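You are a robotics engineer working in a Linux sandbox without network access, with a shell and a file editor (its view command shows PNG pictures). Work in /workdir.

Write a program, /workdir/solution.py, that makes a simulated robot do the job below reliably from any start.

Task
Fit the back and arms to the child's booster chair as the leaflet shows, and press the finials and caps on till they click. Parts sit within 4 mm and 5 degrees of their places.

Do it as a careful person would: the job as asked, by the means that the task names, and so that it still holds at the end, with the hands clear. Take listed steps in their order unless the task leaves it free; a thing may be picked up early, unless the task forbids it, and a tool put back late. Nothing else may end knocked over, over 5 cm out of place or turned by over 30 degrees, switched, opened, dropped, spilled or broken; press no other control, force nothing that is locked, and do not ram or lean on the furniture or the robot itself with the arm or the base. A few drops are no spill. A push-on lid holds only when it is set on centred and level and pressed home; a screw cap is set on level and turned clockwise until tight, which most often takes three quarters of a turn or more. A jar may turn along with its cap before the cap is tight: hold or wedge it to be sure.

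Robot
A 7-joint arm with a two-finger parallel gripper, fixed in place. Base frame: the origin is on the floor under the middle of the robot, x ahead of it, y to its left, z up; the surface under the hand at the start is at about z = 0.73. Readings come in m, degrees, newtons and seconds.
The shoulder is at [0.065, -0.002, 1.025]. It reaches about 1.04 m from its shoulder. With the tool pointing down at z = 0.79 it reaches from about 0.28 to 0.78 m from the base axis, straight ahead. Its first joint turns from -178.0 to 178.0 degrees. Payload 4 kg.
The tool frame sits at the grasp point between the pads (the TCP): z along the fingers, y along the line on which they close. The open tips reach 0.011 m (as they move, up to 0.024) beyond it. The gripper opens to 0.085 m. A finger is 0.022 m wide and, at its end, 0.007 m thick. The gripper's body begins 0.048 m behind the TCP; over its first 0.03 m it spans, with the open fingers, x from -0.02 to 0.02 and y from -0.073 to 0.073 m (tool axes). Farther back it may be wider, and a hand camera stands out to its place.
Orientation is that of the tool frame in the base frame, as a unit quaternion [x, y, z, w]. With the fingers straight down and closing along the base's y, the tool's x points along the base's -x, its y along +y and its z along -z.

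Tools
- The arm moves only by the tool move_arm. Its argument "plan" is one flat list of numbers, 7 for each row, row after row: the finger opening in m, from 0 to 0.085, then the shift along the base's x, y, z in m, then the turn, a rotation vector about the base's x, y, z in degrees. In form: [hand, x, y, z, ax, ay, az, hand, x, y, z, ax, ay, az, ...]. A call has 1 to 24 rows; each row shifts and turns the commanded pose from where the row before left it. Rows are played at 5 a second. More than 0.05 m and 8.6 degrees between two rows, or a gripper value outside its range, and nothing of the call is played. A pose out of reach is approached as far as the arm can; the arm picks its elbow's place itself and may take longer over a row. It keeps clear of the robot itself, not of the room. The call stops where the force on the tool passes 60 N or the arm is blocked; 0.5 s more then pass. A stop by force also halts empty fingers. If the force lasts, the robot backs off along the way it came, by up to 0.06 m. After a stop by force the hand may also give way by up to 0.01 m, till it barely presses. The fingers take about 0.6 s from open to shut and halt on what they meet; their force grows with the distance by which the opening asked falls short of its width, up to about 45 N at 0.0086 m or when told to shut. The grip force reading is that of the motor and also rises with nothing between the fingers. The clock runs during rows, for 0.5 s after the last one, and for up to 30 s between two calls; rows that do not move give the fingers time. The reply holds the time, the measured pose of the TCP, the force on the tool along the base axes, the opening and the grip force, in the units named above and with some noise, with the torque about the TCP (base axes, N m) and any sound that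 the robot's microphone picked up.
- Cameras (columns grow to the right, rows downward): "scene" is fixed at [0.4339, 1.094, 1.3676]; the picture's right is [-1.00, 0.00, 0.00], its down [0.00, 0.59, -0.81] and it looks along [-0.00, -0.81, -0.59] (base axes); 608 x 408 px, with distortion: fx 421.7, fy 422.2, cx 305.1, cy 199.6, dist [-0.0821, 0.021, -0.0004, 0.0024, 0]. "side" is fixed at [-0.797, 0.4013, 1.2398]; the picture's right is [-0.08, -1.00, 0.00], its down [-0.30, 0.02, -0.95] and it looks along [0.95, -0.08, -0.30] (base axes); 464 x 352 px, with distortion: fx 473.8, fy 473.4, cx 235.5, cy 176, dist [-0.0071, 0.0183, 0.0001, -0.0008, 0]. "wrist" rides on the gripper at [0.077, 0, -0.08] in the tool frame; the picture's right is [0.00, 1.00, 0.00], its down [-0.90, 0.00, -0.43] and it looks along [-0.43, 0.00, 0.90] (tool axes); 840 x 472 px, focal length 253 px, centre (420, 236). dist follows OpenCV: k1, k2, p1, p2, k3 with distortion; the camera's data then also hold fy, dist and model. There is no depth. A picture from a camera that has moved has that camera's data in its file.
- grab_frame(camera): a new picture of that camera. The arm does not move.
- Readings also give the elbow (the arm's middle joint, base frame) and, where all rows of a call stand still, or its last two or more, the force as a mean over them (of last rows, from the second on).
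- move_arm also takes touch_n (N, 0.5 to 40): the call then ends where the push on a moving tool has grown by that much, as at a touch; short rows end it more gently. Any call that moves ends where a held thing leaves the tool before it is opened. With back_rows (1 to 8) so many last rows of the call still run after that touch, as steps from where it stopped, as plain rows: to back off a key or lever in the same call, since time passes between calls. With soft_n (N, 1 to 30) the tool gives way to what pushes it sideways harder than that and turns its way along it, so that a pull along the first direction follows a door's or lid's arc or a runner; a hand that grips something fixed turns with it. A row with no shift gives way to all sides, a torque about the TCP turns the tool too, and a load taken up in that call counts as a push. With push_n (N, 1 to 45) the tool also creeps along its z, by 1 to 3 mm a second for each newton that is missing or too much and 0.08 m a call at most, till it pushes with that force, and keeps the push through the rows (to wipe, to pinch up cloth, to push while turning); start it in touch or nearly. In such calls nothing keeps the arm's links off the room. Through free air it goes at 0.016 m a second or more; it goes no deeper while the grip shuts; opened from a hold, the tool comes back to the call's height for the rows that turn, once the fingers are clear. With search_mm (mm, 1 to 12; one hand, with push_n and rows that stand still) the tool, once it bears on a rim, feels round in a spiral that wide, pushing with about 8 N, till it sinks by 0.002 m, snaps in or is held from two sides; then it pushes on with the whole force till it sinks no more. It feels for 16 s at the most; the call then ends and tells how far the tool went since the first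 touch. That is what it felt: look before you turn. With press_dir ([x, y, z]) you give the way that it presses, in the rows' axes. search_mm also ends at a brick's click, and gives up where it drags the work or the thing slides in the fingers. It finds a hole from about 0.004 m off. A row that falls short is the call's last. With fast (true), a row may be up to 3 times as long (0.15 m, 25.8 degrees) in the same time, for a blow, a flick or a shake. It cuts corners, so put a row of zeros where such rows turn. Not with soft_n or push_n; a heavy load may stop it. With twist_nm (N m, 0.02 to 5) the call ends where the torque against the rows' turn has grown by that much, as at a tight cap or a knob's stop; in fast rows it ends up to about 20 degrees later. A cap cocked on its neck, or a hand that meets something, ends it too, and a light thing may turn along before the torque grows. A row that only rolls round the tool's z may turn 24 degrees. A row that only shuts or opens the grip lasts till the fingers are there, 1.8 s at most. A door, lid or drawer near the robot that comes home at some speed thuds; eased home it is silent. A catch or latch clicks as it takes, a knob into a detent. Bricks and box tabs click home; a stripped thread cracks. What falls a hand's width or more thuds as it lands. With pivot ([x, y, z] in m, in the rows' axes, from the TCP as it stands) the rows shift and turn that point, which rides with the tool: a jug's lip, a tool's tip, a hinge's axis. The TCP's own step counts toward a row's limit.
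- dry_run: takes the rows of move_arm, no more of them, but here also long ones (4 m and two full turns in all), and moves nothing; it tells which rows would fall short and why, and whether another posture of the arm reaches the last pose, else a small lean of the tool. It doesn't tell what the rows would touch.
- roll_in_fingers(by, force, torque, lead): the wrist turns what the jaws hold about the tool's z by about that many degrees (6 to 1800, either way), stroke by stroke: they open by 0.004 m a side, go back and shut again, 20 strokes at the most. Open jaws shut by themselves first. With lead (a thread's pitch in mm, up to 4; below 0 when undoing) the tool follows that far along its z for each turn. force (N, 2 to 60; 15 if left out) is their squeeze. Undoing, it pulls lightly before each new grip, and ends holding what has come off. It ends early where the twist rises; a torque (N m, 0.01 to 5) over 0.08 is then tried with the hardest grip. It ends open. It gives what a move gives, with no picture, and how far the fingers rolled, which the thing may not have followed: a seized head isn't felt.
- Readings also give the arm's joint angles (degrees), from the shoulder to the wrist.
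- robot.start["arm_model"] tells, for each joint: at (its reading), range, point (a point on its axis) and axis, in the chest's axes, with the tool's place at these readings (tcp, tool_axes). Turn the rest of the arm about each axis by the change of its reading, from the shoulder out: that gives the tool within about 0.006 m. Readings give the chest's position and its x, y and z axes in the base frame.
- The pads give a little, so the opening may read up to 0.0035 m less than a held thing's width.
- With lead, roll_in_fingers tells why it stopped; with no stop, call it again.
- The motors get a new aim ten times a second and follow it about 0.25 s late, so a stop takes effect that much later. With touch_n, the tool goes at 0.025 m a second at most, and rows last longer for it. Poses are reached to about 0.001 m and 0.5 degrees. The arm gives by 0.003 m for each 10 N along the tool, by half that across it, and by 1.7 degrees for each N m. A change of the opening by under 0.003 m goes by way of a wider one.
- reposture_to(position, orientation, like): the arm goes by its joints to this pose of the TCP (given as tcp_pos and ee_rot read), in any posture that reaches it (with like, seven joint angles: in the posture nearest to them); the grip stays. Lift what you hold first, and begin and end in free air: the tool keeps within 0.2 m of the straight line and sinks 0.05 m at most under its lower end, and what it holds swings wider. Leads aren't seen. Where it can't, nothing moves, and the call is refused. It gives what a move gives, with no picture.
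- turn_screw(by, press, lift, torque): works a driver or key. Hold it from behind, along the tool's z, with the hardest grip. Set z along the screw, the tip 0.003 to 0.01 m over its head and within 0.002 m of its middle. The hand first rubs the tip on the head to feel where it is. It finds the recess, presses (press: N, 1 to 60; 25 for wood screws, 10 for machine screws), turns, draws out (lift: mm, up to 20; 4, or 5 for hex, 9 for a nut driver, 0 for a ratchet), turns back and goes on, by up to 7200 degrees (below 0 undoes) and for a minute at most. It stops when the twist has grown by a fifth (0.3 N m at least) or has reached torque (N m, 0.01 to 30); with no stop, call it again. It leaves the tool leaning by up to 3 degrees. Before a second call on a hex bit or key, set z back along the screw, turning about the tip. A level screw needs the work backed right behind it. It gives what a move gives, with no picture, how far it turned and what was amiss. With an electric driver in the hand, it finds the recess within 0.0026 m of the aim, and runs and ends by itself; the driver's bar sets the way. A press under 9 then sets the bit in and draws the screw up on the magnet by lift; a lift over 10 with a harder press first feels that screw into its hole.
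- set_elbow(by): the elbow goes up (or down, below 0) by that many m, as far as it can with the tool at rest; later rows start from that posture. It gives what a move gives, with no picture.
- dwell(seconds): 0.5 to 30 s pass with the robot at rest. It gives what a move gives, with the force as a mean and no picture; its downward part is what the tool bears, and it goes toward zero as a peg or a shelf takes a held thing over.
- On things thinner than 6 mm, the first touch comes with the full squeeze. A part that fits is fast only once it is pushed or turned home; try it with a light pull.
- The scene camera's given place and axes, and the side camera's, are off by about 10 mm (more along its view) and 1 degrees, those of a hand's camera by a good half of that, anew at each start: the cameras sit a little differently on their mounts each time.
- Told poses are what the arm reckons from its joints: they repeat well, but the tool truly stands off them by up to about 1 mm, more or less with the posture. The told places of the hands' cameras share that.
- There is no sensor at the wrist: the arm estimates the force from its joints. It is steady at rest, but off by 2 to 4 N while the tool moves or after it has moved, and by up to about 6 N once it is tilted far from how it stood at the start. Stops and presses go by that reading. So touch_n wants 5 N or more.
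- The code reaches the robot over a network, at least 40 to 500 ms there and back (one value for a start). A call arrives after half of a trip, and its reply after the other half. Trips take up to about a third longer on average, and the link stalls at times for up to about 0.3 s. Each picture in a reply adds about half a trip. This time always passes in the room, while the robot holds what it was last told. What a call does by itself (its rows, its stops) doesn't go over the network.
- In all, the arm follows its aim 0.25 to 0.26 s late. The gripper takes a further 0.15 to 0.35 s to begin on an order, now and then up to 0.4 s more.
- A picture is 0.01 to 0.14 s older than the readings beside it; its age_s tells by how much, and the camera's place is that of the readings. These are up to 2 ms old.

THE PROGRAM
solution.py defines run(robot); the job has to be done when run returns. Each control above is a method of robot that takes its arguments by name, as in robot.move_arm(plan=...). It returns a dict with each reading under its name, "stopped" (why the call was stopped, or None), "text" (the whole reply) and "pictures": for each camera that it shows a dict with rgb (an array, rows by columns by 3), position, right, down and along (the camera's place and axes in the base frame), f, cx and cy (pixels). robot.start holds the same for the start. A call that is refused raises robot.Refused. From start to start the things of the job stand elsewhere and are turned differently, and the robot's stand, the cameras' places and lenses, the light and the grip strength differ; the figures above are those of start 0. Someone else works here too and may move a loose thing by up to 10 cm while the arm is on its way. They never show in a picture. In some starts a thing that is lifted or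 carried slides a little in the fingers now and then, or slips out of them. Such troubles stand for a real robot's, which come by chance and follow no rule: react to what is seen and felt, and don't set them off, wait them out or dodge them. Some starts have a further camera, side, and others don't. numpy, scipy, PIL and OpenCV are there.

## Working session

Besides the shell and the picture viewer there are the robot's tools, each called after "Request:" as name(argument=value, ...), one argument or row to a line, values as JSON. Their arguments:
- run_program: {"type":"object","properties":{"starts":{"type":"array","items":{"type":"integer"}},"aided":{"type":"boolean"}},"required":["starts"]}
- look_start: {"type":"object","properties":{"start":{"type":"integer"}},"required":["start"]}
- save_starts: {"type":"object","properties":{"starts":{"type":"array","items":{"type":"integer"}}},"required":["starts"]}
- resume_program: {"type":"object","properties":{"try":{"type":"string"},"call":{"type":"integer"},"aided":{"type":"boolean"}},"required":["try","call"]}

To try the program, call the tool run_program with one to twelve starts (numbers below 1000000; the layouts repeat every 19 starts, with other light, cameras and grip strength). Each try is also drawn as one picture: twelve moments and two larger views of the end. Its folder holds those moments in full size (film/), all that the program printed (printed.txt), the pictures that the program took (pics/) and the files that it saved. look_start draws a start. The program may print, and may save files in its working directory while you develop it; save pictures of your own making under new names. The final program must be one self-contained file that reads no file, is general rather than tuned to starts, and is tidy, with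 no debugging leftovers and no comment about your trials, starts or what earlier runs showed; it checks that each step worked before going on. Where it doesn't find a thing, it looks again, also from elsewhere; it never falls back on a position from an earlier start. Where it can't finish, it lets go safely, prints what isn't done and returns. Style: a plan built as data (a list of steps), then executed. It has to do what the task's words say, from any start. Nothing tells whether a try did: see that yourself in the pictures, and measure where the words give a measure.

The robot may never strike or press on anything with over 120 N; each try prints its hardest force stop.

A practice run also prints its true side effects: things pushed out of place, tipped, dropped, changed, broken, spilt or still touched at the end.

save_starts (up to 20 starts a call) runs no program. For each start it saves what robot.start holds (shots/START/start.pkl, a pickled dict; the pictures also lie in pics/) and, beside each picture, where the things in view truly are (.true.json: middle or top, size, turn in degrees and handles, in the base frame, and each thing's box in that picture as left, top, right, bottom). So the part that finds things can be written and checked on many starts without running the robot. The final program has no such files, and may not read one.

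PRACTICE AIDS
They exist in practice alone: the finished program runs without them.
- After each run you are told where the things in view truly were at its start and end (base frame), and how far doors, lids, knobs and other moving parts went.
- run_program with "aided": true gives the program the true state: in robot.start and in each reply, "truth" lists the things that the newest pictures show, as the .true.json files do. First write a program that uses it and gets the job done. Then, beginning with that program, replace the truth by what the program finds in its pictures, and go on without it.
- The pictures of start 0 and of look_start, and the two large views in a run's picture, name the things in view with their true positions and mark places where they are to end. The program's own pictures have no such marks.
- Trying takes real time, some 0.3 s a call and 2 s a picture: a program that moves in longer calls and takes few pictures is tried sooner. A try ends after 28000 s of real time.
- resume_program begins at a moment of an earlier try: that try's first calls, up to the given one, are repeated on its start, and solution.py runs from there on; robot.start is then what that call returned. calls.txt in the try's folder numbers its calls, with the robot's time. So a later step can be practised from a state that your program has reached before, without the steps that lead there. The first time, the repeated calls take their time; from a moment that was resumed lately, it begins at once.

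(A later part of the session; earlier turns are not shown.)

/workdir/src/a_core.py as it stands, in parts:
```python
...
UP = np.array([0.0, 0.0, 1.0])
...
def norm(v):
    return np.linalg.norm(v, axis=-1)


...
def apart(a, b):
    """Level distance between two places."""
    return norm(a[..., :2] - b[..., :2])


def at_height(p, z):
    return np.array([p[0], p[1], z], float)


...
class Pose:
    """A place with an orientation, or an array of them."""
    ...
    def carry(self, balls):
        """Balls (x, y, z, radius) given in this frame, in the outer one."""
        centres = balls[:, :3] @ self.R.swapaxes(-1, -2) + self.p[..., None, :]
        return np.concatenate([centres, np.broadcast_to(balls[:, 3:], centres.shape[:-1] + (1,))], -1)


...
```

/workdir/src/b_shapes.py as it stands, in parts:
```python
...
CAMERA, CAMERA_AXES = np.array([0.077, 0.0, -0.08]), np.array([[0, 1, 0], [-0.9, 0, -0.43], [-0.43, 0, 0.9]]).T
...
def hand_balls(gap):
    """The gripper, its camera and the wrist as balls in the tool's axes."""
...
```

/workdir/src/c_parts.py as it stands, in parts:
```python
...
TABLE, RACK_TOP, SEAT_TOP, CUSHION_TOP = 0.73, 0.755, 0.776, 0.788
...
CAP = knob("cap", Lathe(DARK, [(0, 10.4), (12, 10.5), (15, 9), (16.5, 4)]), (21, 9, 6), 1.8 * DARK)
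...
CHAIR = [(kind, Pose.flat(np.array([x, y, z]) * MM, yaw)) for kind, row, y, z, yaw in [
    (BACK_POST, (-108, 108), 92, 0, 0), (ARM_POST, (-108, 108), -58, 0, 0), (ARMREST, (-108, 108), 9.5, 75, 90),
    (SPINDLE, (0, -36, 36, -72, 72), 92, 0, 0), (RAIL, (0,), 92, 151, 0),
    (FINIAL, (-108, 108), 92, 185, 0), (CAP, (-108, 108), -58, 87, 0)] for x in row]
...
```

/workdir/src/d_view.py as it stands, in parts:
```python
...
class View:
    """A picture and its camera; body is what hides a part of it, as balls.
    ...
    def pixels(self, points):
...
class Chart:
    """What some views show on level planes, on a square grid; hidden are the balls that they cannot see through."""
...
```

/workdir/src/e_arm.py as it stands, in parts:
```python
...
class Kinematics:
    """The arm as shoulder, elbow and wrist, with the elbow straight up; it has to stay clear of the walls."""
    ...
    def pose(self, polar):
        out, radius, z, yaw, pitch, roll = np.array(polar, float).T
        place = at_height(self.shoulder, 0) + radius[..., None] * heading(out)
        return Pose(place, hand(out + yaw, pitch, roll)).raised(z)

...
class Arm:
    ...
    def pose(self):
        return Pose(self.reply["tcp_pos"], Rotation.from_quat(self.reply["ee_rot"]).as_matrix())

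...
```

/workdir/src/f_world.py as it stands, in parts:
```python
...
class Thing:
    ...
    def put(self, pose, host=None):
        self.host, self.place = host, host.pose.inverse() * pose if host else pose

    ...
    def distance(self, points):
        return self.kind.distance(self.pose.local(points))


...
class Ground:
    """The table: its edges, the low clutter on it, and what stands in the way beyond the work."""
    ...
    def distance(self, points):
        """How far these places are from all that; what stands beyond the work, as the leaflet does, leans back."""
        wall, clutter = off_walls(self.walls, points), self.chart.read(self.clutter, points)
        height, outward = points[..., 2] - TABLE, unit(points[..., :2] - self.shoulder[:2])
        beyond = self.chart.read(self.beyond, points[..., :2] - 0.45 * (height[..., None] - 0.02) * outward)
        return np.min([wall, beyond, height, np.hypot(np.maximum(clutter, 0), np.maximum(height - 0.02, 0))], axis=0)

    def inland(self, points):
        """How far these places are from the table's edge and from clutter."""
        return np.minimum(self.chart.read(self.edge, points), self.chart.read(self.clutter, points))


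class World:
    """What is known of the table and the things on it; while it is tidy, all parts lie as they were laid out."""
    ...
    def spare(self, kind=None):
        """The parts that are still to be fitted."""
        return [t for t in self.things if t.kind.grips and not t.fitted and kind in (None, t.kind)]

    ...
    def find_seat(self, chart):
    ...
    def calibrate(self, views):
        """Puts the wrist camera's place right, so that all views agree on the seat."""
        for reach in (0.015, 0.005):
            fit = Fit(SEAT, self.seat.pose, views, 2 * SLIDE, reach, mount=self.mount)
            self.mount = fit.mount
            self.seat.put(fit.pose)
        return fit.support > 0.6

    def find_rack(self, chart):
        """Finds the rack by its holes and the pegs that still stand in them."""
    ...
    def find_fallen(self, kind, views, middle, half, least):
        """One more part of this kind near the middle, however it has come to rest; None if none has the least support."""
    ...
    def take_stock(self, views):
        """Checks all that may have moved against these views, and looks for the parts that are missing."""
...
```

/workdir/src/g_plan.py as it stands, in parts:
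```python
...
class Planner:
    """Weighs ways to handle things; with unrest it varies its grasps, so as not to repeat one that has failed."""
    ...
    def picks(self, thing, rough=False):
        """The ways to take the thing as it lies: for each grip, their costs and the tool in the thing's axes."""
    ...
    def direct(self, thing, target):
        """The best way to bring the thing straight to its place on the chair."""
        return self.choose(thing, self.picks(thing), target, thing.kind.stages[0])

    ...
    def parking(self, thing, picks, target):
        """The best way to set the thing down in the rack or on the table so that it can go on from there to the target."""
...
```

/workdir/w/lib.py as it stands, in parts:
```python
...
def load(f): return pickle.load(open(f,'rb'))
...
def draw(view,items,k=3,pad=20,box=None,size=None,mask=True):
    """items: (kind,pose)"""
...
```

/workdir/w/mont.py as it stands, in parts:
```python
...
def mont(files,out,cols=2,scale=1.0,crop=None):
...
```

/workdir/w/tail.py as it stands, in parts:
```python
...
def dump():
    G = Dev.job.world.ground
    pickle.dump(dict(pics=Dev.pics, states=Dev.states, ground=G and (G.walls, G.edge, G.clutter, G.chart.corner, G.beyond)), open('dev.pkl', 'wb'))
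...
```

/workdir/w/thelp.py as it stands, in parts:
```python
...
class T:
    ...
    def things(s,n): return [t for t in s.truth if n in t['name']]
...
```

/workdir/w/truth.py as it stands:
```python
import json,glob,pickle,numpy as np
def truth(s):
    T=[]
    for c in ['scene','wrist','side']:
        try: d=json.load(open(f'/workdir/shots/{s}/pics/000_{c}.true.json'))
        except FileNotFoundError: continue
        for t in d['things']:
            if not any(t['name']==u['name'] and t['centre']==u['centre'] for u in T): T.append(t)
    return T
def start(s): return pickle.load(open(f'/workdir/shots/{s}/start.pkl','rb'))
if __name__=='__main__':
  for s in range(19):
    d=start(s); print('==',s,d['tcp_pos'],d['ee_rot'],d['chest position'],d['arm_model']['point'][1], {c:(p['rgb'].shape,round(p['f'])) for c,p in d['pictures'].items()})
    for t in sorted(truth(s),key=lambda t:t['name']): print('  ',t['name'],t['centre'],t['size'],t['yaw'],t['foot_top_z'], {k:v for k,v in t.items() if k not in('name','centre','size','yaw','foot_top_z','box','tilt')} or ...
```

Request:
run_program(
  starts=[258,259,260,261,262,263,264,265,266,267],
)

```text
start 258: the program ran to its end; ended at 639 s after 343 calls; force stops 0; side effects: none; picture: runs/055_start258/film.png
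truly, at the start (base frame, m): booster chair seat middle [0.308, 0.466, 0.759], turned -45.0 degrees; chair back post middle [0.589, 0.356, 0.844], turned -48.0 degrees; chair back post middle [0.557, 0.392, 0.844], turned -48.0 degrees; chair arm post middle [0.441, 0.222, 0.795], turned -48.0 degrees; chair arm post middle [0.409, 0.258, 0.795], turned -48.0 degrees; chair spindle middle [0.552, 0.323, 0.826], turned -48.0 degrees; chair spindle middle [0.52, 0.358, 0.826], turned -48.0 degrees; chair spindle middle [0.515, 0.289, 0.826], turned -48.0 degrees; chair spindle middle [0.483, 0.325, 0.826], turned -48.0 degrees; chair spindle middle [0.478, 0.256, 0.826], turned -48.0 degrees; chair armrest middle [0.302, 0.696, 0.736], turned -42.0 degrees; chair armrest middle [0.223, 0.732, 0.736], turned -42.0 degrees; red crest rail middle [0.544, 0.552, 0.747], turned -25.0 degrees; red chair finial middle [0.142, 0.583, 0.741], turned 173.0 degrees; red chair finial middle [0.362, 0.619, 0.741], turned 161.0 degrees; dark armrest cap middle [0.179, 0.365, 0.738], turned -118.0 degrees
truly, at the end (base frame, m): booster chair seat middle [0.308, 0.466, 0.759], turned -45.0 degrees; chair back post middle [0.449, 0.455, 0.864], turned -31.0 degrees; chair back post middle [0.297, 0.608, 0.864], turned 3.0 degrees; chair arm post middle [0.191, 0.502, 0.815], turned -1.0 degrees; chair arm post middle [0.344, 0.349, 0.815], turned -47.0 degrees; chair spindle middle [0.398, 0.506, 0.846], turned 30.0 degrees; chair spindle middle [0.322, 0.582, 0.846], turned -105.0 degrees; chair spindle middle [0.373, 0.531, 0.846], turned -16.0 degrees; chair spindle middle [0.348, 0.557, 0.846], turned 15.0 degrees; chair spindle middle [0.424, 0.48, 0.846], turned 29.0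 degrees; chair armrest middle [0.391, 0.397, 0.857], turned -45.0 degrees; chair armrest middle [0.239, 0.55, 0.857], turned -45.0 degrees; red crest rail middle [0.373, 0.531, 0.943], turned 135.0 degrees; red chair finial middle [0.297, 0.608, 0.971], turned 179.0 degrees; red chair finial middle [0.45, 0.455, 0.971], turned -139.0 degrees; dark armrest cap middle [0.191, 0.502, 0.872], turned -117.0 degrees
The chair is put together.

start 259: the program ran to its end; ended at 587 s after 362 calls; force stops 0; side effects: none; picture: runs/055_start259/film.png
truly, at the start (base frame, m): booster chair seat middle [0.431, 0.424, 0.759], turned -121.0 degrees; chair back post middle [0.662, 0.314, 0.844], turned -44.0 degrees; chair back post middle [0.627, 0.347, 0.844], turned -44.0 degrees; chair arm post middle [0.523, 0.17, 0.795], turned -44.0 degrees; chair arm post middle [0.488, 0.203, 0.795], turned -44.0 degrees; chair spindle middle [0.627, 0.278, 0.826], turned -44.0 degrees; chair spindle middle [0.593, 0.311, 0.826], turned -44.0 degrees; chair spindle middle [0.592, 0.242, 0.826], turned -44.0 degrees; chair spindle middle [0.558, 0.275, 0.826], turned -44.0 degrees; chair spindle middle [0.558, 0.206, 0.826], turned -44.0 degrees; chair armrest middle [0.656, 0.509, 0.736], turned -122.0 degrees; chair armrest middle [0.384, 0.662, 0.736], turned 151.0 degrees; red crest rail middle [0.689, 0.253, 0.747], turned -141.0 degrees; red chair finial middle [0.189, 0.517, 0.741], turned -54.0 degrees; red chair finial middle [0.203, 0.443, 0.741], turned -40.0 degrees; dark armrest cap middle [0.358, 0.237, 0.738], turned 51.0 degrees
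truly, at the end (base frame, m): booster chair seat middle [0.399, 0.372, 0.759], turned -121.0 degrees; chair back post middle [0.424, 0.232, 0.864], turned -41.0 degrees; chair back post middle [0.534, 0.418, 0.864], turned -31.0 degrees; chair arm post middle [0.294, 0.309, 0.815], turned 1.0 degrees; chair arm post middle [0.404, 0.494, 0.815], turned -16.0 degrees; chair spindle middle [0.46, 0.294, 0.846], turned -46.0 degrees; chair spindle middle [0.497, 0.356, 0.846], turned -31.0 degrees; chair spindle middle [0.515, 0.387, 0.846], turned -34.0 degrees; chair spindle middle [0.479, 0.325, 0.846], turned -31.0 degrees; chair spindle middle [0.442, 0.263, 0.846], turned -30.0 degrees; chair armrest middle [0.463, 0.46, 0.857], turned -121.0 degrees; chair armrest middle [0.353, 0.274, 0.857], turned -121.0 degrees; red crest rail middle [0.479, 0.325, 0.943], turned -121.0 degrees; red chair finial middle [0.534, 0.418, 0.971], turned -86.0 degrees; red chair finial middle [0.424, 0.232, 0.971], turned -79.0 degrees; dark armrest cap middle [0.404, 0.494, 0.872], turned 46.0 degrees
The chair is put together.

start 260: the program ran to its end; ended at 683 s after 379 calls; force stops 0; side effects: none; picture: runs/055_start260/film.png
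truly, at the start (base frame, m): booster chair seat middle [0.535, 0.451, 0.759], turned 47.0 degrees; chair back post middle [0.637, 0.234, 0.844], turned -48.0 degrees; chair back post middle [0.605, 0.27, 0.844], turned -48.0 degrees; chair arm post middle [0.488, 0.1, 0.795], turned -48.0 degrees; chair arm post middle [0.456, 0.136, 0.795], turned -48.0 degrees; chair spindle middle [0.599, 0.2, 0.826], turned -48.0 degrees; chair spindle middle [0.567, 0.236, 0.826], turned -48.0 degrees; chair spindle middle [0.562, 0.167, 0.826], turned -48.0 degrees; chair spindle middle [0.53, 0.203, 0.826], turned -48.0 degrees; chair spindle middle [0.525, 0.134, 0.826], turned -48.0 degrees; chair armrest middle [0.465, 0.631, 0.736], turned 136.0 degrees; chair armrest middle [0.389, 0.668, 0.736], turned -36.0 degrees; red crest rail middle [0.753, 0.187, 0.747], turned 52.0 degrees; red chair finial middle [0.594, 0.079, 0.741], turned 140.0 degrees; red chair finial middle [0.327, 0.329, 0.741], turned -106.0 degrees; dark armrest cap middle [0.647, 0.326, 0.738], turned 67.0 degrees
truly, at the end (base frame, m): booster chair seat middle [0.45, 0.364, 0.759], turned 47.0 degrees; chair back post middle [0.457, 0.506, 0.864], turned -29.0 degrees; chair back post middle [0.309, 0.349, 0.864], turned -13.0 degrees; chair arm post middle [0.418, 0.246, 0.815], turned -27.0 degrees; chair arm post middle [0.566, 0.403, 0.815], turned -28.0 degrees; chair spindle middle [0.432, 0.48, 0.846], turned -12.0 degrees; chair spindle middle [0.383, 0.427, 0.846], turned -29.0 degrees; chair spindle middle [0.334, 0.375, 0.846], turned 17.0 degrees; chair spindle middle [0.358, 0.401, 0.846], turned 1.0 degrees; chair spindle middle [0.408, 0.454, 0.846], turned 2.0 degrees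; chair armrest middle [0.517, 0.45, 0.857], turned 46.0 degrees; chair armrest middle [0.369, 0.293, 0.857], turned 47.0 degrees; red crest rail middle [0.383, 0.428, 0.943], turned 47.0 degrees; red chair finial middle [0.457, 0.506, 0.971], turned -174.0 degrees; red chair finial middle [0.309, 0.349, 0.971], turned -87.0 degrees; dark armrest cap middle [0.566, 0.403, 0.872], turned 83.0 degrees
Trying to fit the armrest at -108 mm: the armrest is not between the fingers.
The chair is put together.

start 261: the program ran to its end; ended at 1263 s after 725 calls; force stops 0; side effects: none; picture: runs/055_start261/film.png
truly, at the start (base frame, m): booster chair seat middle [0.401, 0.404, 0.759], turned -44.0 degrees; chair back post middle [0.69, 0.325, 0.844], turned -54.0 degrees; chair back post middle [0.662, 0.364, 0.844], turned -54.0 degrees; chair arm post middle [0.528, 0.208, 0.795], turned -54.0 degrees; chair arm post middle [0.5, 0.247, 0.795], turned -54.0 degrees; chair spindle middle [0.65, 0.296, 0.826], turned -54.0 degrees; chair spindle middle [0.622, 0.335, 0.826], turned -54.0 degrees; chair spindle middle [0.609, 0.267, 0.826], turned -54.0 degrees; chair spindle middle [0.581, 0.306, 0.826], turned -54.0 degrees; chair spindle middle [0.569, 0.237, 0.826], turned -54.0 degrees; chair armrest middle [0.259, 0.576, 0.736], turned 134.0 degrees; chair armrest middle [0.438, 0.659, 0.736], turned -133.0 degrees; red crest rail middle [0.637, 0.171, 0.747], turned -134.0 degrees; red chair finial middle [0.42, 0.158, 0.741], turned 175.0 degrees; red chair finial middle [0.131, 0.439, 0.741], turned 173.0 degrees; dark armrest cap middle [0.485, 0.075, 0.738], turned -179.0 degrees
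truly, at the end (base frame, m): booster chair seat middle [0.401, 0.404, 0.759], turned -44.0 degrees; chair back post middle [0.543, 0.395, 0.864], turned -151.0 degrees; chair back post middle [0.388, 0.545, 0.864], turned -12.0 degrees; chair arm post middle [0.438, 0.287, 0.815], turned -44.0 degrees; chair arm post middle [0.283, 0.437, 0.815], turned -14.0 degrees; chair spindle middle [0.517, 0.419, 0.846], turned 15.0 degrees; chair spindle middle [0.414, 0.52, 0.846], turned -90.0 degrees; chair spindle middle [0.491, 0.445, 0.846], turned 30.0 degrees; chair spindle middle [0.44, 0.495, 0.846], turned 60.0 degrees; chair spindle middle [0.465, 0.47, 0.846], turned -30.0 degrees; chair armrest middle [0.33, 0.486, 0.857], turned -44.0 degrees; chair armrest middle [0.486, 0.336, 0.857], turned -44.0 degrees; red crest rail middle [0.465, 0.47, 0.943], turned -44.0 degrees; red chair finial middle [0.543, 0.395, 0.971], turned 175.0 degrees; red chair finial middle [0.388, 0.545, 0.971], turned 169.0 degrees; dark armrest cap middle [0.416, 0.216, 0.738], turned -97.0 degrees
Trying to fit the back post at 108 mm: the back post does not go into its place.
Trying to fit the cap at -108 mm: the part slipped out of the fingers.
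Trying to fit the cap at 108 mm: there is no way to bring the cap to its place.
Trying to fit the cap at 108 mm: there is no way to bring the cap to its place.
Trying to fit the cap at 108 mm: there is no way to bring the cap to its place.
Trying to fit the cap at 108 mm: there is no way to bring the cap to its place.
Trying to fit the cap at 108 mm: there is no way to bring the cap to its place.
Trying to fit the cap at 108 mm: there is no way to bring the cap to its place.
Trying to fit the cap at 108 mm: there is no way to bring the cap to its place.
Trying to fit the cap at 108 mm: there is no way to bring the cap to its place.
Not done: fit the cap at 108 mm; look the chair over

start 262: the program ran to its end; ended at 631 s after 405 calls; force stops 0; side effects: none; picture: runs/055_start262/film.png
truly, at the start (base frame, m): booster chair seat middle [0.462, 0.543, 0.759], turned -139.0 degrees; chair back post middle [0.642, 0.373, 0.844], turned -47.0 degrees; chair back post middle [0.61, 0.408, 0.844], turned -47.0 degrees; chair arm post middle [0.495, 0.237, 0.795], turned -47.0 degrees; chair arm post middle [0.463, 0.273, 0.795], turned -47.0 degrees; chair spindle middle [0.606, 0.339, 0.826], turned -47.0 degrees; chair spindle middle [0.573, 0.374, 0.826], turned -47.0 degrees; chair spindle middle [0.569, 0.305, 0.826], turned -47.0 degrees; chair spindle middle [0.536, 0.34, 0.826], turned -47.0 degrees; chair spindle middle [0.532, 0.271, 0.826], turned -47.0 degrees; chair armrest middle [0.406, 0.773, 0.736], turned -45.0 degrees; chair armrest middle [0.237, 0.639, 0.736], turned 133.0 degrees; red crest rail middle [0.644, 0.238, 0.747], turned 47.0 degrees; red chair finial middle [0.275, 0.589, 0.741], turned -86.0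 degrees; red chair finial middle [0.357, 0.396, 0.741], turned 96.0 degrees; dark armrest cap middle [0.375, 0.268, 0.738], turned -69.0 degrees
truly, at the end (base frame, m): booster chair seat middle [0.365, 0.474, 0.759], turned -139.0 degrees; chair back post middle [0.343, 0.334, 0.864], turned -15.0 degrees; chair back post middle [0.507, 0.475, 0.864], turned -38.0 degrees; chair arm post middle [0.246, 0.448, 0.815], turned -4.0 degrees; chair arm post middle [0.41, 0.589, 0.815], turned -20.0 degrees; chair spindle middle [0.371, 0.357, 0.846], turned -5.0 degrees; chair spindle middle [0.48, 0.451, 0.846], turned -49.0 degrees; chair spindle middle [0.453, 0.428, 0.846], turned -20.0 degrees; chair spindle middle [0.398, 0.381, 0.846], turned -5.0 degrees; chair spindle middle [0.425, 0.404, 0.846], turned -35.0 degrees; chair armrest middle [0.29, 0.396, 0.857], turned -139.0 degrees; chair armrest middle [0.454, 0.537, 0.857], turned -139.0 degrees; red crest rail middle [0.425, 0.404, 0.942], turned 41.0 degrees; red chair finial middle [0.507, 0.475, 0.971], turned -132.0 degrees; red chair finial middle [0.343, 0.334, 0.971], turned 94.0 degrees; dark armrest cap middle [0.41, 0.589, 0.872], turned 89.0 degrees
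The chair is put together.

start 263: the program ran to its end; ended at 622 s after 369 calls; force stops 0; side effects: none; picture: runs/055_start263/film.png
truly, at the start (base frame, m): booster chair seat middle [0.506, 0.364, 0.759], turned -47.0 degrees; chair back post middle [0.725, 0.26, 0.844], turned -43.0 degrees; chair back post middle [0.69, 0.292, 0.844], turned -43.0 degrees; chair arm post middle [0.589, 0.113, 0.795], turned -43.0 degrees; chair arm post middle [0.553, 0.146, 0.795], turned -43.0 degrees; chair spindle middle [0.691, 0.223, 0.826], turned -43.0 degrees; chair spindle middle [0.656, 0.256, 0.826], turned -43.0 degrees; chair spindle middle [0.657, 0.186, 0.826], turned -43.0 degrees; chair spindle middle [0.621, 0.219, 0.826], turned -43.0 degrees; chair spindle middle [0.623, 0.15, 0.826], turned -43.0 degrees; chair armrest middle [0.528, 0.698, 0.736], turned -46.0 degrees; chair armrest middle [0.641, 0.537, 0.736], turned -148.0 degrees; red crest rail middle [0.711, 0.119, 0.747], turned -138.0 degrees; red chair finial middle [0.301, 0.508, 0.741], turned -84.0 degrees; red chair finial middle [0.363, 0.289, 0.741], turned -1.0 degrees; dark armrest cap middle [0.468, 0.153, 0.738], turned -90.0 degrees
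truly, at the end (base frame, m): booster chair seat middle [0.491, 0.35, 0.759], turned -47.0 degrees; chair back post middle [0.632, 0.333, 0.864], turned -32.0 degrees; chair back post middle [0.484, 0.491, 0.864], turned -32.0 degrees; chair arm post middle [0.522, 0.231, 0.815], turned -31.0 degrees; chair arm post middle [0.375, 0.389, 0.815], turned -3.0 degrees; chair spindle middle [0.607, 0.36, 0.846], turned 43.0 degrees; chair spindle middle [0.509, 0.465, 0.846], turned -77.0 degrees; chair spindle middle [0.533, 0.439, 0.846], turned -77.0 degrees; chair spindle middle [0.582, 0.386, 0.846], turned -77.0 degrees; chair spindle middle [0.558, 0.413, 0.846], turned -17.0 degrees; chair armrest middle [0.424, 0.435, 0.857], turned -47.0 degrees; chair armrest middle [0.572, 0.277, 0.857], turned -47.0 degrees; red crest rail middle [0.558, 0.413, 0.943], turned 133.0 degrees; red chair finial middle [0.484, 0.491, 0.971], turned -86.0 degrees; red chair finial middle [0.632, 0.333, 0.971], turned 58.0 degrees; dark armrest cap middle [0.522, 0.231, 0.872], turned 28.0 degrees
The chair is put together.

start 264: the program ran to its end; ended at 686 s after 370 calls; force stops 0; side effects: none; picture: runs/055_start264/film.png
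truly, at the start (base frame, m): booster chair seat middle [0.687, 0.089, 0.759], turned -171.0 degrees; chair back post middle [0.716, -0.145, 0.844], turned -89.0 degrees; chair back post middle [0.715, -0.097, 0.844], turned -89.0 degrees; chair arm post middle [0.516, -0.149, 0.795], turned -89.0 degrees; chair arm post middle [0.515, -0.101, 0.795], turned -89.0 degrees; chair spindle middle [0.666, -0.146, 0.826], turned -89.0 degrees; chair spindle middle [0.665, -0.098, 0.826], turned -89.0 degrees; chair spindle middle [0.616, -0.147, 0.826], turned -89.0 degrees; chair spindle middle [0.615, -0.099, 0.826], turned -89.0 degrees; chair spindle middle [0.566, -0.148, 0.826], turned -89.0 degrees; chair armrest middle [0.62, 0.267, 0.736], turned -96.0 degrees; chair armrest middle [0.717, 0.348, 0.736], turned 80.0 degrees; red crest rail middle [0.582, -0.227, 0.747], turned 2.0 degrees; red chair finial middle [0.557, 0.388, 0.741], turned -176.0 degrees; red chair finial middle [0.469, 0.067, 0.741], turned 132.0 degrees; dark armrest cap middle [0.392, 0.105, 0.738], turned -171.0 degrees
truly, at the end (base frame, m): booster chair seat middle [0.596, 0.072, 0.759], turned -170.0 degrees; chair back post middle [0.505, -0.037, 0.864], turned -81.0 degrees; chair back post middle [0.718, 0.0, 0.864], turned -82.0 degrees; chair arm post middle [0.692, 0.148, 0.815], turned -65.0 degrees; chair arm post middle [0.479, 0.111, 0.815], turned -50.0 degrees; chair spindle middle [0.576, -0.024, 0.846], turned -96.0 degrees; chair spindle middle [0.54, -0.03, 0.846], turned -95.0 degrees; chair spindle middle [0.682, -0.006, 0.846], turned -80.0 degrees; chair spindle middle [0.611, -0.018, 0.846], turned -80.0 degrees; chair spindle middle [0.647, -0.012,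 0.846], turned -80.0 degrees; chair armrest middle [0.704, 0.081, 0.857], turned -170.0 degrees; chair armrest middle [0.491, 0.044, 0.857], turned -170.0 degrees; red crest rail middle [0.611, -0.018, 0.943], turned 10.0 degrees; red chair finial middle [0.718, 0.0, 0.971], turned 135.0 degrees; red chair finial middle [0.505, -0.037, 0.971], turned 110.0 degrees; dark armrest cap middle [0.479, 0.111, 0.872], turned 169.0 degrees
The chair is put together.

start 265: the program ran to its end; ended at 562 s after 358 calls; force stops 0; side effects: none; picture: runs/055_start265/film.png
truly, at the start (base frame, m): booster chair seat middle [0.376, 0.498, 0.759], turned -44.0 degrees; chair back post middle [0.587, 0.385, 0.844], turned -49.0 degrees; chair back post middle [0.555, 0.421, 0.844], turned -49.0 degrees; chair arm post middle [0.437, 0.252, 0.795], turned -49.0 degrees; chair arm post middle [0.405, 0.288, 0.795], turned -49.0 degrees; chair spindle middle [0.55, 0.352, 0.826], turned -49.0 degrees; chair spindle middle [0.518, 0.388, 0.826], turned -49.0 degrees; chair spindle middle [0.512, 0.318, 0.826], turned -49.0 degrees; chair spindle middle [0.48, 0.354, 0.826], turned -49.0 degrees; chair spindle middle [0.475, 0.285, 0.826], turned -49.0 degrees; chair armrest middle [0.373, 0.739, 0.736], turned -144.0 degrees; chair armrest middle [0.195, 0.638, 0.736], turned 145.0 degrees; red crest rail middle [0.603, 0.278, 0.747], turned 43.0 degrees; red chair finial middle [0.19, 0.426, 0.741], turned -147.0 degrees; red chair finial middle [0.337, 0.279, 0.741], turned 161.0 degrees; dark armrest cap middle [0.394, 0.222, 0.738], turned 43.0 degrees
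truly, at the end (base frame, m): booster chair seat middle [0.359, 0.48, 0.759], turned -44.0 degrees; chair back post middle [0.501, 0.472, 0.864], turned -43.0 degrees; chair back post middle [0.345, 0.621, 0.864], turned -15.0 degrees; chair arm post middle [0.398, 0.363, 0.815], turned -28.0 degrees; chair arm post middle [0.241, 0.513, 0.815], turned -15.0 degrees; chair spindle middle [0.371, 0.596, 0.846], turned 31.0 degrees; chair spindle middle [0.475, 0.497, 0.846], turned 15.0 degrees; chair spindle middle [0.449, 0.522, 0.846], turned 16.0 degrees; chair spindle middle [0.397, 0.571, 0.846], turned -74.0 degrees; chair spindle middle [0.423, 0.546, 0.846], turned -29.0 degrees; chair armrest middle [0.444, 0.412, 0.857], turned -44.0 degrees; chair armrest middle [0.288, 0.562, 0.857], turned -44.0 degrees; red crest rail middle [0.423, 0.547, 0.943], turned 136.0 degrees; red chair finial middle [0.345, 0.621, 0.971], turned -101.0 degrees; red chair finial middle [0.501, 0.472, 0.971], turned -156.0 degrees; dark armrest cap middle [0.241, 0.513, 0.872], turned 84.0 degrees
The chair is put together.

start 266: the program ran to its end; ended at 555 s after 363 calls; force stops 0; side effects: none; picture: runs/055_start266/film.png
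truly, at the start (base frame, m): booster chair seat middle [0.449, 0.43, 0.759], turned -40.0 degrees; chair back post middle [0.659, 0.289, 0.844], turned -44.0 degrees; chair back post middle [0.624, 0.322, 0.844], turned -44.0 degrees; chair arm post middle [0.52, 0.145, 0.795], turned -44.0 degrees; chair arm post middle [0.485, 0.178, 0.795], turned -44.0 degrees; chair spindle middle [0.624, 0.253, 0.826], turned -44.0 degrees; chair spindle middle [0.59, 0.286, 0.826], turned -44.0 degrees; chair spindle middle [0.589, 0.217, 0.826], turned -44.0 degrees; chair spindle middle [0.555, 0.25, 0.826], turned -44.0 degrees; chair spindle middle [0.555, 0.181, 0.826], turned -44.0 degrees; chair armrest middle [0.374, 0.622, 0.736], turned -45.0 degrees; chair armrest middle [0.254, 0.598, 0.736], turned -35.0 degrees; red crest rail middle [0.716, 0.211, 0.747], turned -137.0 degrees; red chair finial middle [0.393, 0.157, 0.741], turned 110.0 degrees; red chair finial middle [0.114, 0.45, 0.741], turned 40.0 degrees; dark armrest cap middle [0.254, 0.502, 0.738], turned 113.0 degrees
truly, at the end (base frame, m): booster chair seat middle [0.429, 0.406, 0.759], turned -40.0 degrees; chair back post middle [0.571, 0.407, 0.864], turned -40.0 degrees; chair back post middle [0.405, 0.546, 0.864], turned -27.0 degrees; chair arm post middle [0.309, 0.431, 0.815], turned 6.0 degrees; chair arm post middle [0.475, 0.292, 0.815], turned -26.0 degrees; chair spindle middle [0.543, 0.431, 0.846], turned 36.0 degrees; chair spindle middle [0.488, 0.477, 0.846], turned -25.0 degrees; chair spindle middle [0.516, 0.454, 0.846], turned -70.0 degrees; chair spindle middle [0.433, 0.523, 0.846], turned -84.0 degrees; chair spindle middle [0.46, 0.5, 0.846], turned 50.0 degrees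; chair armrest middle [0.519, 0.344, 0.857], turned -40.0 degrees; chair armrest middle [0.353, 0.483, 0.857], turned -40.0 degrees; red crest rail middle [0.488, 0.477, 0.943], turned 140.0 degrees; red chair finial middle [0.571, 0.407, 0.971], turned -125.0 degrees; red chair finial middle [0.405, 0.546, 0.971], turned -32.0 degrees; dark armrest cap middle [0.475, 0.292, 0.872], turned 74.0 degrees
The chair is put together.

start 267: the program ran to its end; ended at 835 s after 414 calls; force stops 0; side effects: none; picture: runs/055_start267/film.png
truly, at the start (base frame, m): booster chair seat middle [0.391, 0.461, 0.759], turned -136.0 degrees; chair back post middle [0.549, 0.321, 0.844], turned -37.0 degrees; chair back post middle [0.51, 0.35, 0.844], turned -37.0 degrees; chair arm post middle [0.429, 0.161, 0.795], turned -37.0 degrees; chair arm post middle [0.39, 0.19, 0.795], turned -37.0 degrees; chair spindle middle [0.519, 0.281, 0.826], turned -37.0 degrees; chair spindle middle [0.48, 0.31, 0.826], turned -37.0 degrees; chair spindle middle [0.489, 0.241, 0.826], turned -37.0 degrees; chair spindle middle [0.45, 0.27, 0.826], turned -37.0 degrees; chair spindle middle [0.459, 0.201, 0.826], turned -37.0 degrees; chair armrest middle [0.305, 0.717, 0.736], turned -48.0 degrees; chair armrest middle [0.142, 0.62, 0.736], turned 33.0 degrees; red crest rail middle [0.586, 0.223, 0.747], turned 46.0 degrees; red chair finial middle [0.265, 0.283, 0.741], turned -27.0 degrees; red chair finial middle [0.196, 0.418, 0.741], turned 69.0 degrees; dark armrest cap middle [0.25, 0.331, 0.738], turned -41.0 degrees
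truly, at the end (base frame, m): booster chair seat middle [0.391, 0.461, 0.759], turned -136.0 degrees; chair back post middle [0.377, 0.319, 0.864], turned -31.0 degrees; chair back post middle [0.533, 0.469, 0.864], turned -32.0 degrees; chair arm post middle [0.429, 0.577, 0.815], turned 0.0 degrees; chair arm post middle [0.273, 0.427, 0.815], turned 0.0 degrees; chair spindle middle [0.507, 0.444, 0.846], turned -46.0 degrees; chair spindle middle [0.455, 0.394, 0.846], turned -31.0 degrees; chair spindle middle [0.429, 0.37, 0.846], turned 14.0 degrees; chair spindle middle [0.403, 0.344, 0.846], turned -1.0 degrees; chair spindle middle [0.481, 0.419, 0.846], turned 0.0 degrees; chair armrest middle [0.321, 0.379, 0.857], turned -136.0 degrees; chair armrest middle [0.476, 0.529, 0.857], turned -136.0 degrees; red crest rail middle [0.56, 0.264, 0.74], turned 57.0 degrees; red chair finial middle [0.265, 0.283, 0.741], turned -27.0 degrees; red chair finial middle [0.196, 0.418, 0.741], turned 69.0 degrees; dark armrest cap middle [0.25, 0.331, 0.738], turned -41.0 degrees
Trying to fit the armrest at 108 mm: the part slipped out of the fingers.
Trying to fit the crest rail at 0 mm: the part slipped out of the fingers.
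Trying to fit the crest rail at 0 mm: there is no way to bring the crest rail to its place.
Trying to fit the crest rail at 0 mm: there is no way to bring the crest rail to its place.
Trying to fit the crest rail at 0 mm: there is no way to bring the crest rail to its place.
Trying to fit the crest rail at 0 mm: there is no way to bring the crest rail to its place.
Trying to fit the crest rail at 0 mm: there is no way to bring the crest rail to its place.
Trying to fit the crest rail at 0 mm: there is no way to bring the crest rail to its place.
Trying to fit the crest rail at 0 mm: there is no way to bring the crest rail to its place.
Not done: fit the crest rail at 0 mm; fit the finial at -108 mm; fit the finial at 108 mm; fit the cap at -108 mm; fit the cap at 108 mm; look the chair over
```

```bash
cd /workdir && ls runs/055_start261/film | tail -3; ls runs/055_start261/pics | tail -2; ls runs/055_start267/pics | tail -2; cat w/mont.py; grep -n "" runs/055_start261/calls.txt | sed -n '350,420p' | awk '{printf "%s %s %s; ", $1,$2,substr($4,1,4)}'
```

```text
09_905s.png
10_1122s.png
11_1263s.png
782_wrist.json
782_wrist.png
462_wrist.json
462_wrist.png
import cv2,numpy as np,sys
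def mont(files,out,cols=2,scale=1.0,crop=None):
    ims=[cv2.imread(f) if isinstance(f,str) else f for f in files]
    if crop: ims=[i[crop[1]:crop[3],crop[0]:crop[2]] for i in ims]
    ims=[cv2.resize(i,None,fx=scale,fy=scale,interpolation=cv2.INTER_CUBIC if scale>1 else cv2.INTER_AREA) for i in ims]
    h=max(i.shape[0] for i in ims); w=max(i.shape[1] for i in ims)
    ims=[np.pad(i,((0,h-i.shape[0]),(0,w-i.shape[1]),(0,0))) for i in ims]
    while len(ims)%cols: ims.append(ims[0]*0)
    cv2.imwrite(out,np.vstack([np.hstack(ims[i:i+cols]) for i in range(0,len(ims),cols)]))
350:350 578.3 move; 351:351 578.5 grab; 352:352 580.3 move; 353:353 582.0 move; 354:354 583.1 move; 355:355 583.3 grab; 356:356 587.4 move; 357:357 587.6 grab; 358:358 588.6 move; 359:359 591.9 move; 360:360 593.4 move; 361:361 594.7 move; 362:362 597.8 move; 363:363 598.0 grab; 364:364 600.2 move; 365:365 600.4 grab; 366:366 603.3 move; 367:367 604.8 move; 368:368 606.5 move; 369:369 607.7 move; 370:370 607.9 grab; 371:371 612.1 move; 372:372 612.3 grab; 373:373 613.3 move; 374:374 616.6 move; 375:375 617.9 move; 376:376 619.2 move; 377:377 622.4 move; 378:378 622.6 grab; 379:379 624.8 move; 380:380 625.0 grab; 381:381 627.9 move; 382:382 629.4 move; 383:383 631.1 move; 384:384 632.4 move; 385:385 632.6 grab; 386:386 636.7 move; 387:387 636.9 grab; 388:388 637.9 move; 389:389 641.2 move; 390:390 642.6 move; 391:391 643.9 move; 392:392 646.7 move; 393:393 647.8 move; 394:394 649.5 move; 395:395 650.8 move; 396:396 651.0 grab; 397:397 652.6 move; 398:398 652.8 grab; 399:399 655.9 move; 400:400 656.1 grab; 401:401 658.5 move; 402:402 658.6 grab; 403:403 661.9 move; 404:404 662.0 grab; 405:405 670.7 move; 406:406 670.9 grab; 407:407 677.2 move; 408:408 678.3 move; 409:409 678.5 grab; 410:410 680.2 set_;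 411:411 682.5 move; 412:412 682.6 grab; 413:413 685.7 move; 414:414 685.9 grab; 415:415 687.5 move; 416:416 687.6 grab; 417:417 690.8 move; 418:418 691.0 grab; 419:419 698.3 move; 420:420 698.5 grab; 
```

View /workdir/runs/055_start261/film.png

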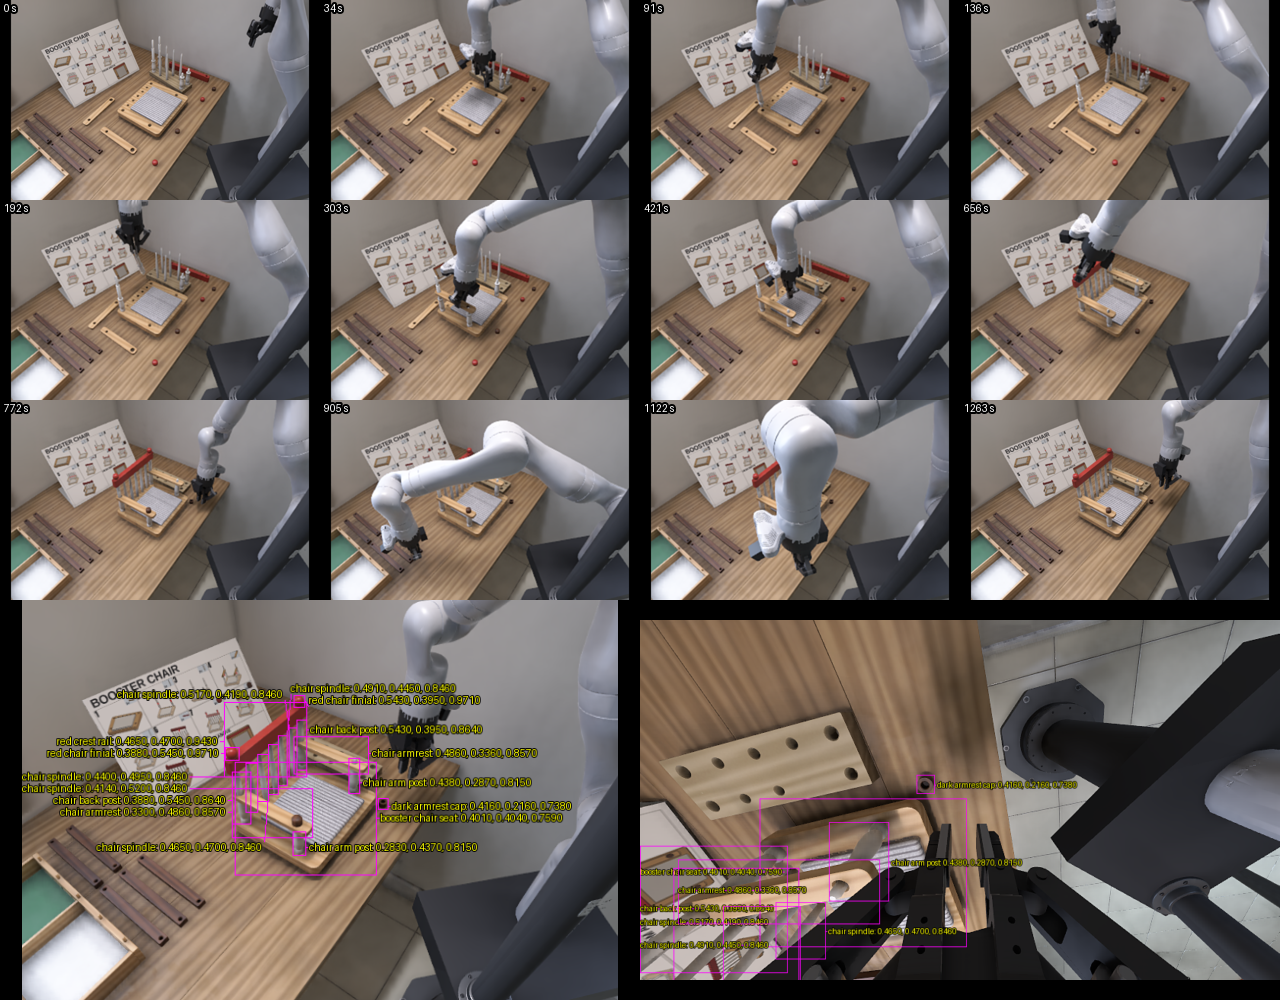

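```bash
cd /workdir && cat w/lib.py | head -60; cat runs/055_start261/pics/782_wrist.json | head -c 600; echo; cat src/d_view.py | sed -n 1,60p; ls runs/055_start261/pics | head -20 | tr '\n' ' '
```

```text
import sys,glob,pickle,json,os,time
sys.path.insert(0,'/workdir/w')
from mont import mont
from truth import truth,start
SRC=sorted(glob.glob(os.environ.get('SRC','/workdir/src')+'/*.py'))
import numpy as np; np.set_printoptions(suppress=True,linewidth=170)
for _f in SRC: exec(compile(open(_f).read(),_f,'exec'))
def mkview(l,mount=np.zeros(6)):
    v=View(l['pic'],mount,Pose(l['p'],l['R']).carry(hand_balls(l['gap']))); v.rgb=l['pic']['rgb']; v.name=l['name']; v.gap=l['gap']; return v
def load(f): return pickle.load(open(f,'rb'))
def survey(s,mount=np.zeros(6)):
    D=load(sorted(glob.glob(f'/workdir/runs/0[01][08]_start{s}/log.pkl'))[-1])
    return {l['name']:mkview(l,mount) for l in D['log']},D['start']
SV=[12,13,7,8,9,11,14,15,16,2,5,17]
def tr(s,n): return [t for t in truth(s%19) if n in t['name']]
def draw(view,items,k=3,pad=20,box=None,size=None,mask=True):
    """items: (kind,pose)"""
    E=[]
    for kind,pose in items:
        P,n,t=kind.edges(pose.local(view.pose.p)); E.append(view.pixels(pose(P)))
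    E=np.vstack(E); H,W=view.rgb.shape[:2]
    if box is None:
        I=E[(E[:,0]>0)&(E[:,0]<W)&(E[:,1]>0)&(E[:,1]<H)]
        if not len(I): I=np.array([[0,0],[W,H]])
        box=(max(int(I[:,0].min()-pad),0),max(int(I[:,1].min()-pad),0),min(int(I[:,0].max()+pad),W),min(int(I[:,1].max()+pad),H))
    if size: k=min(size[0]/(box[2]-box[0]),size[1]/(box[3]-box[1]))
    im=view.rgb[box[1]:box[3],box[0]:box[2],::-1].copy()
    if mask: im[view.free[box[1]:box[3],box[0]:box[2]]<0.5,0]|=64
    im=cv2.resize(im,None,fx=k,fy=k,interpolation=cv2.INTER_CUBIC)
    for p in (E-box[:2]+0.5)*k-0.5:
        if abs(p).max()<1e4: cv2.circle(im,(int(p[0]*16),int(p[1]*16)),14,(0,255,0),-1,cv2.LINE_AA,4)
    return im
def planes(w, c):
    if w.shape[1] == 3: return w
    if w.min() > 0.99: return np.zeros((0, 3))
    y, x = np.nonzero(abs(w) < 0.1); k = np.linalg.lstsq(np.column_stack([-(x * 0.004 + c[0]), -(y * 0.004 + c[1]), np.ones(len(x))]), w[y, x], rcond=None)[0]
    return k[None]
def world_of(s):
    d=load('/workdir/w/worlds.pkl')[s]; K=Kinematics.__new__(Kinematics); K.__dict__.update(d['K']); W=World(); kinds={k.name:k for k in globals().values() if isinstance(k,Kind)}
    for n,p,R,h in d['things']:
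        t=Thing(kinds[n],Pose(p,R),W.rack if h else None); W.things.append(t)
        if n=='seat': W.seat=t
        if n=='rack': W.rack=t
    G=W.ground=Ground.__new__(Ground); G.walls,G.edge,G.clutter,c,G.beyond=d['ground']; G.walls=K.walls=planes(G.walls,c); G.shoulder=K.shoulder; G.chart=Chart([],c+0.7,0.7,0.004)
    return W,K
KINDS={k.name:k for k in list(globals().values()) if isinstance(k,Kind)}
class FakeArm(Arm):
    pose=gap=None
    def __init__(s): pass
def dev(run):
    f=glob.glob(f'/workdir/runs/{run}/dev.pkl'); assert len(f)==1,f
    return dict(load(f[0]),bin=f[0][:-3]+'bin')
def devworld(D,d):
    W=World(); W.mount=d['mount']; A=FakeArm(); A.pose=Pose(*d['tool']); A.gap=d['gap']; W.arm=A
    W.things=[Thing(KINDS[n],Pose(p,R)) for n,p,R,h,x in d['things']]
    for t,(n,p,R,h,x) in zip(W.things,d['things']): t.host=None if h is None else A if h=='arm' else W.things[h]; t.__dict__.update(x)
    W.seat=next(iter(W.all(SEAT)),None); W.rack=next(iter(W.all(RACK)),None); W.held=next(iter(W.guests(A)),None)
    if D['ground']:
        G=W.ground=Ground.__new__(Ground); G.walls,G.edge,G.clutter,c=D['ground'][:4]; G.shoulder=d['kin']['shoulder']; G.beyond=D['ground'][4] if len(D['ground'])>4 else G.walls; G.walls=planes(G.walls,c); G.chart=Chart([],c+0.7,0.7,0.004)
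    W.tidy=False; A.held_by=W.held and W.held.kind.grips[d.get('grip') or 0]
{"position": [0.4149, 0.1228, 0.871], "right": [-0.8528, -0.5222, -0.0048], "down": [-0.473, 0.7682, 0.4315], "along": [-0.2216, 0.3703, -0.9021], "f": 253.4, "cx": 420.0, "cy": 236.0, "age_s": 0.105}
# --------------------------------------------------------------------------- pictures

GRAIN = 4096


def disc(radius):
    return cv2.getStructuringElement(cv2.MORPH_ELLIPSE, (2 * radius + 1,) * 2)


class View:
    """A picture and its camera; body is what hides a part of it, as balls.

    Colours are kept as logarithms relative to the table's wood, in steps of 1 / GRAIN."""

    def __init__(self, picture, mount=np.zeros(6), body=None):
        axes = np.column_stack([picture["right"], picture["down"], picture["along"]])
        self.told = Pose(picture["position"], Rotation.from_matrix(axes).as_matrix())
        self.pose = self.told.nudged(mount)
        self.focal = np.array([picture["f"], picture.get("fy", picture["f"])], float)
        self.middle = np.array([picture["cx"], picture["cy"]], float) - 0.5
        self.dist = np.array(picture["dist"], float) if "dist" in picture else None
        rgb = cv2.GaussianBlur(np.asarray(picture["rgb"], np.float32), (0, 0), 0.8)
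        self.logs = np.int16(GRAIN * np.log((rgb / self.wood(rgb[::4, ::4].reshape(-1, 3)) + 0.15) / 1.15))
        self.slopes = [cv2.Sobel(self.logs, cv2.CV_16S, *d, ksize=1) for d in ((1, 0), (0, 1))]
        self.free = np.full(rgb.shape[:2], 255, np.uint8)
        if body is not None:
            balls = body + [0, 0, 0, 0.001 if mount.any() else 0.005]
            balls = balls[np.linalg.norm(balls[:, :3] - self.pose.p, axis=1) > balls[:, 3] + 0.02]
            self.free = cv2.resize(np.uint8(255 * (self.depths(balls) > 1)), rgb.shape[1::-1])

    @staticmethod
    def wood(colours):
        r, g, b = (colours + 4).T
        orange = (r > 50) & (r > 1.4 * b) & (r > 1.1 * g) & (r < 1.8 * g) & (g > 1.1 * b)
        return np.median(colours[orange] if orange.sum() > 50 else colours, axis=0).astype(np.float32) + 1

    def pixels(self, points):
        c = self.pose.local(points)
        xy = c[..., :2] / np.maximum(c[..., 2:], 1e-3)
        if self.dist is not None:
            k1, k2, p1, p2, k3 = self.dist
            x, y = xy[..., 0], xy[..., 1]
            r2 = np.minimum(x * x + y * y, 1.5)
            xy = xy * (1 + r2 * (k1 + r2 * (k2 + r2 * k3)))[..., None] + np.stack(
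                [2 * p1 * x * y + p2 * (r2 + 2 * x * x), p1 * (r2 + 2 * y * y) + 2 * p2 * x * y], -1)
        return xy * self.focal + self.middle

    def rays(self, pixels):
        xy = (np.asarray(pixels, float) - self.middle) / self.focal
        return np.concatenate([xy, np.ones(xy.shape[:-1] + (1,))], -1) @ self.pose.R.T

    def coarse_rays(self):
        """The directions of every fourth pixel."""
        pixels = np.stack(np.meshgrid(*[np.arange(1.5, n, 4) for n in self.free.shape[::-1]]), -1)
        return np.float32(unit(self.rays(pixels)))

    def depths(self, balls):
        """For every fourth pixel, how far off the nearest of the balls is."""
        to = (balls[:, :3] - self.pose.p).astype(np.float32)
        grazing = np.sqrt(np.maximum(dot(to, to) - balls[:, 3] ** 2, 1e-9)).astype(np.float32)
000_scene.json 000_scene.png 000_side.json 000_side.png 000_wrist.json 000_wrist.png 001_scene.json 001_scene.png 002_wrist.json 002_wrist.png 003_side.json 003_side.png 011_wrist.json 011_wrist.png 013_wrist.json 013_wrist.png 016_wrist.json 016_wrist.png 018_wrist.json 018_wrist.png 
```

Request:
save_starts(
  starts=[261,267],
)

```text
shots/261: start.pkl, pics/000_scene.true.json, pics/000_wrist.true.json, pics/000_side.true.json
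shots/267: start.pkl, pics/000_scene.true.json, pics/000_wrist.true.json, pics/000_side.true.json
```

```bash
cd /workdir && cat > w/off.py <<'EOF'
from lib import *
def pic(run,n):
    d=json.load(open(f'/workdir/runs/{run}/pics/{n:03d}_wrist.json')); d['rgb']=cv2.imread(f'/workdir/runs/{run}/pics/{n:03d}_wrist.png')[...,::-1].copy(); return d
def numbers(run): return [int(os.path.basename(f)[:-10]) for f in sorted(glob.glob(f'/workdir/runs/{run}/pics/*_wrist.png'))]
def tool_of(d):
    R=Rotation.from_matrix(np.column_stack([d['right'],d['down'],d['along']])).as_matrix()@CAMERA_AXES.T
    return Pose(np.array(d['position'])-R@CAMERA,R)
def oview(run,n,W,gap=0.0):
    d=pic(run,n); v=View(d,W.mount,tool_of(d).carry(hand_balls(gap))); v.rgb=d['rgb']; v.n=n; return v
def oworld(run,fitted=0):
    s=run.split('start')[1]; kin=Kinematics(load(f'/workdir/shots/{s}/start.pkl')); W=World()
    N=sorted(n for n in numbers(run) if n>3); views=[oview(run,n,W) for n in N[:5]]
    seat=tool_of(pic(run,N[4])).p*[1,1,0]+UP*SEAT_TOP
    assert W.find_seat(Chart(views[1:3],seat,0.25,0.005)) and W.calibrate(views)
    assert W.find_rack(Chart(views,W.seat.pose.p,0.52,0.004))
    views.append(oview(run,N[5],W,0.085)); W.ground=Ground(views[:5],W.things,kin.shoulder); W.calibrate(views); W.take_stock(views)
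    W.ground=Ground(views,W.things,kin.shoulder); kin.walls=W.ground.walls; W.tidy=False
    for kind,place in CHAIR[:fitted]:
        t=W.spare(kind)[0]; t.put(W.seat.pose*place,W.seat); t.fitted=True
    return W,kin
def show(t): return f"{t.kind.name} {np.round(t.middle,3)} lean {t.pose.lean:.0f} host {t.host and t.host.kind.name}"
EOF
cat > w/o1.py <<'EOF'
from off import *
run='055_start261'; W,kin=oworld(run,15); P=Planner(W,kin)
print([show(t) for t in W.spare()], show(W.seat))
N=sorted(numbers(run)); W.things.remove(W.spare()[0])
c=np.array([0.416,0.216,0.738]); V=[]
for n in N[-14:]:
    v=oview(run,n,W); px=v.pixels(c); d=norm(v.pose.p-c)
    if d<0.32 and 20<px[0]<820 and 20<px[1]<450: V.append(v)
t=W.find_fallen(CAP,V,c,0.14,0.55); print(len(V),show(t)); W.things.append(t)
mont([draw(v,[(CAP,t.pose)],size=(200,200),pad=14) for v in V]+[cv2.resize(v.rgb[int(v.pixels(c)[1])-25:int(v.pixels(c)[1])+25,int(v.pixels(c)[0])-25:int(v.pixels(c)[0])+25,::-1],(200,200),interpolation=cv2.INTER_CUBIC) for v in V],'a.png',cols=len(V))
target=W.seat.pose*CHAIR[15][1]
print('direct',P.direct(t,target).cost); picks=P.picks(t,True); print([(g.rough,c.min()) for g,c,*_ in picks]); print('park',P.parking(t,picks,target).cost)
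print('radius',apart(t.middle,kin.shoulder), 'inland',W.ground.inland(t.middle), 'dist',W.ground.distance(t.middle+0.02*UP))
t.put(Pose(at_height(t.middle,TABLE))); print('upright direct',P.direct(t,target).cost)
pickle.dump((W,kin),open('o261.pkl','wb')) if 0 else 0
EOF
cd w && time python3 o1.py
```

```text
['cap [0.258 0.322 0.738] lean 0 host None'] seat [0.4   0.405 0.753] lean 0 host None
6 cap [0.414 0.217 0.738] lean 180 host None
direct inf
[(True, np.float64(2.4399219804873384))]
park inf
radius 0.4158680167059933 inland 0.09988647 dist 0.02828757649004432
upright direct 2.8094363813002676
real	0m18.686s
user	0m17.990s
sys	0m0.566s
```

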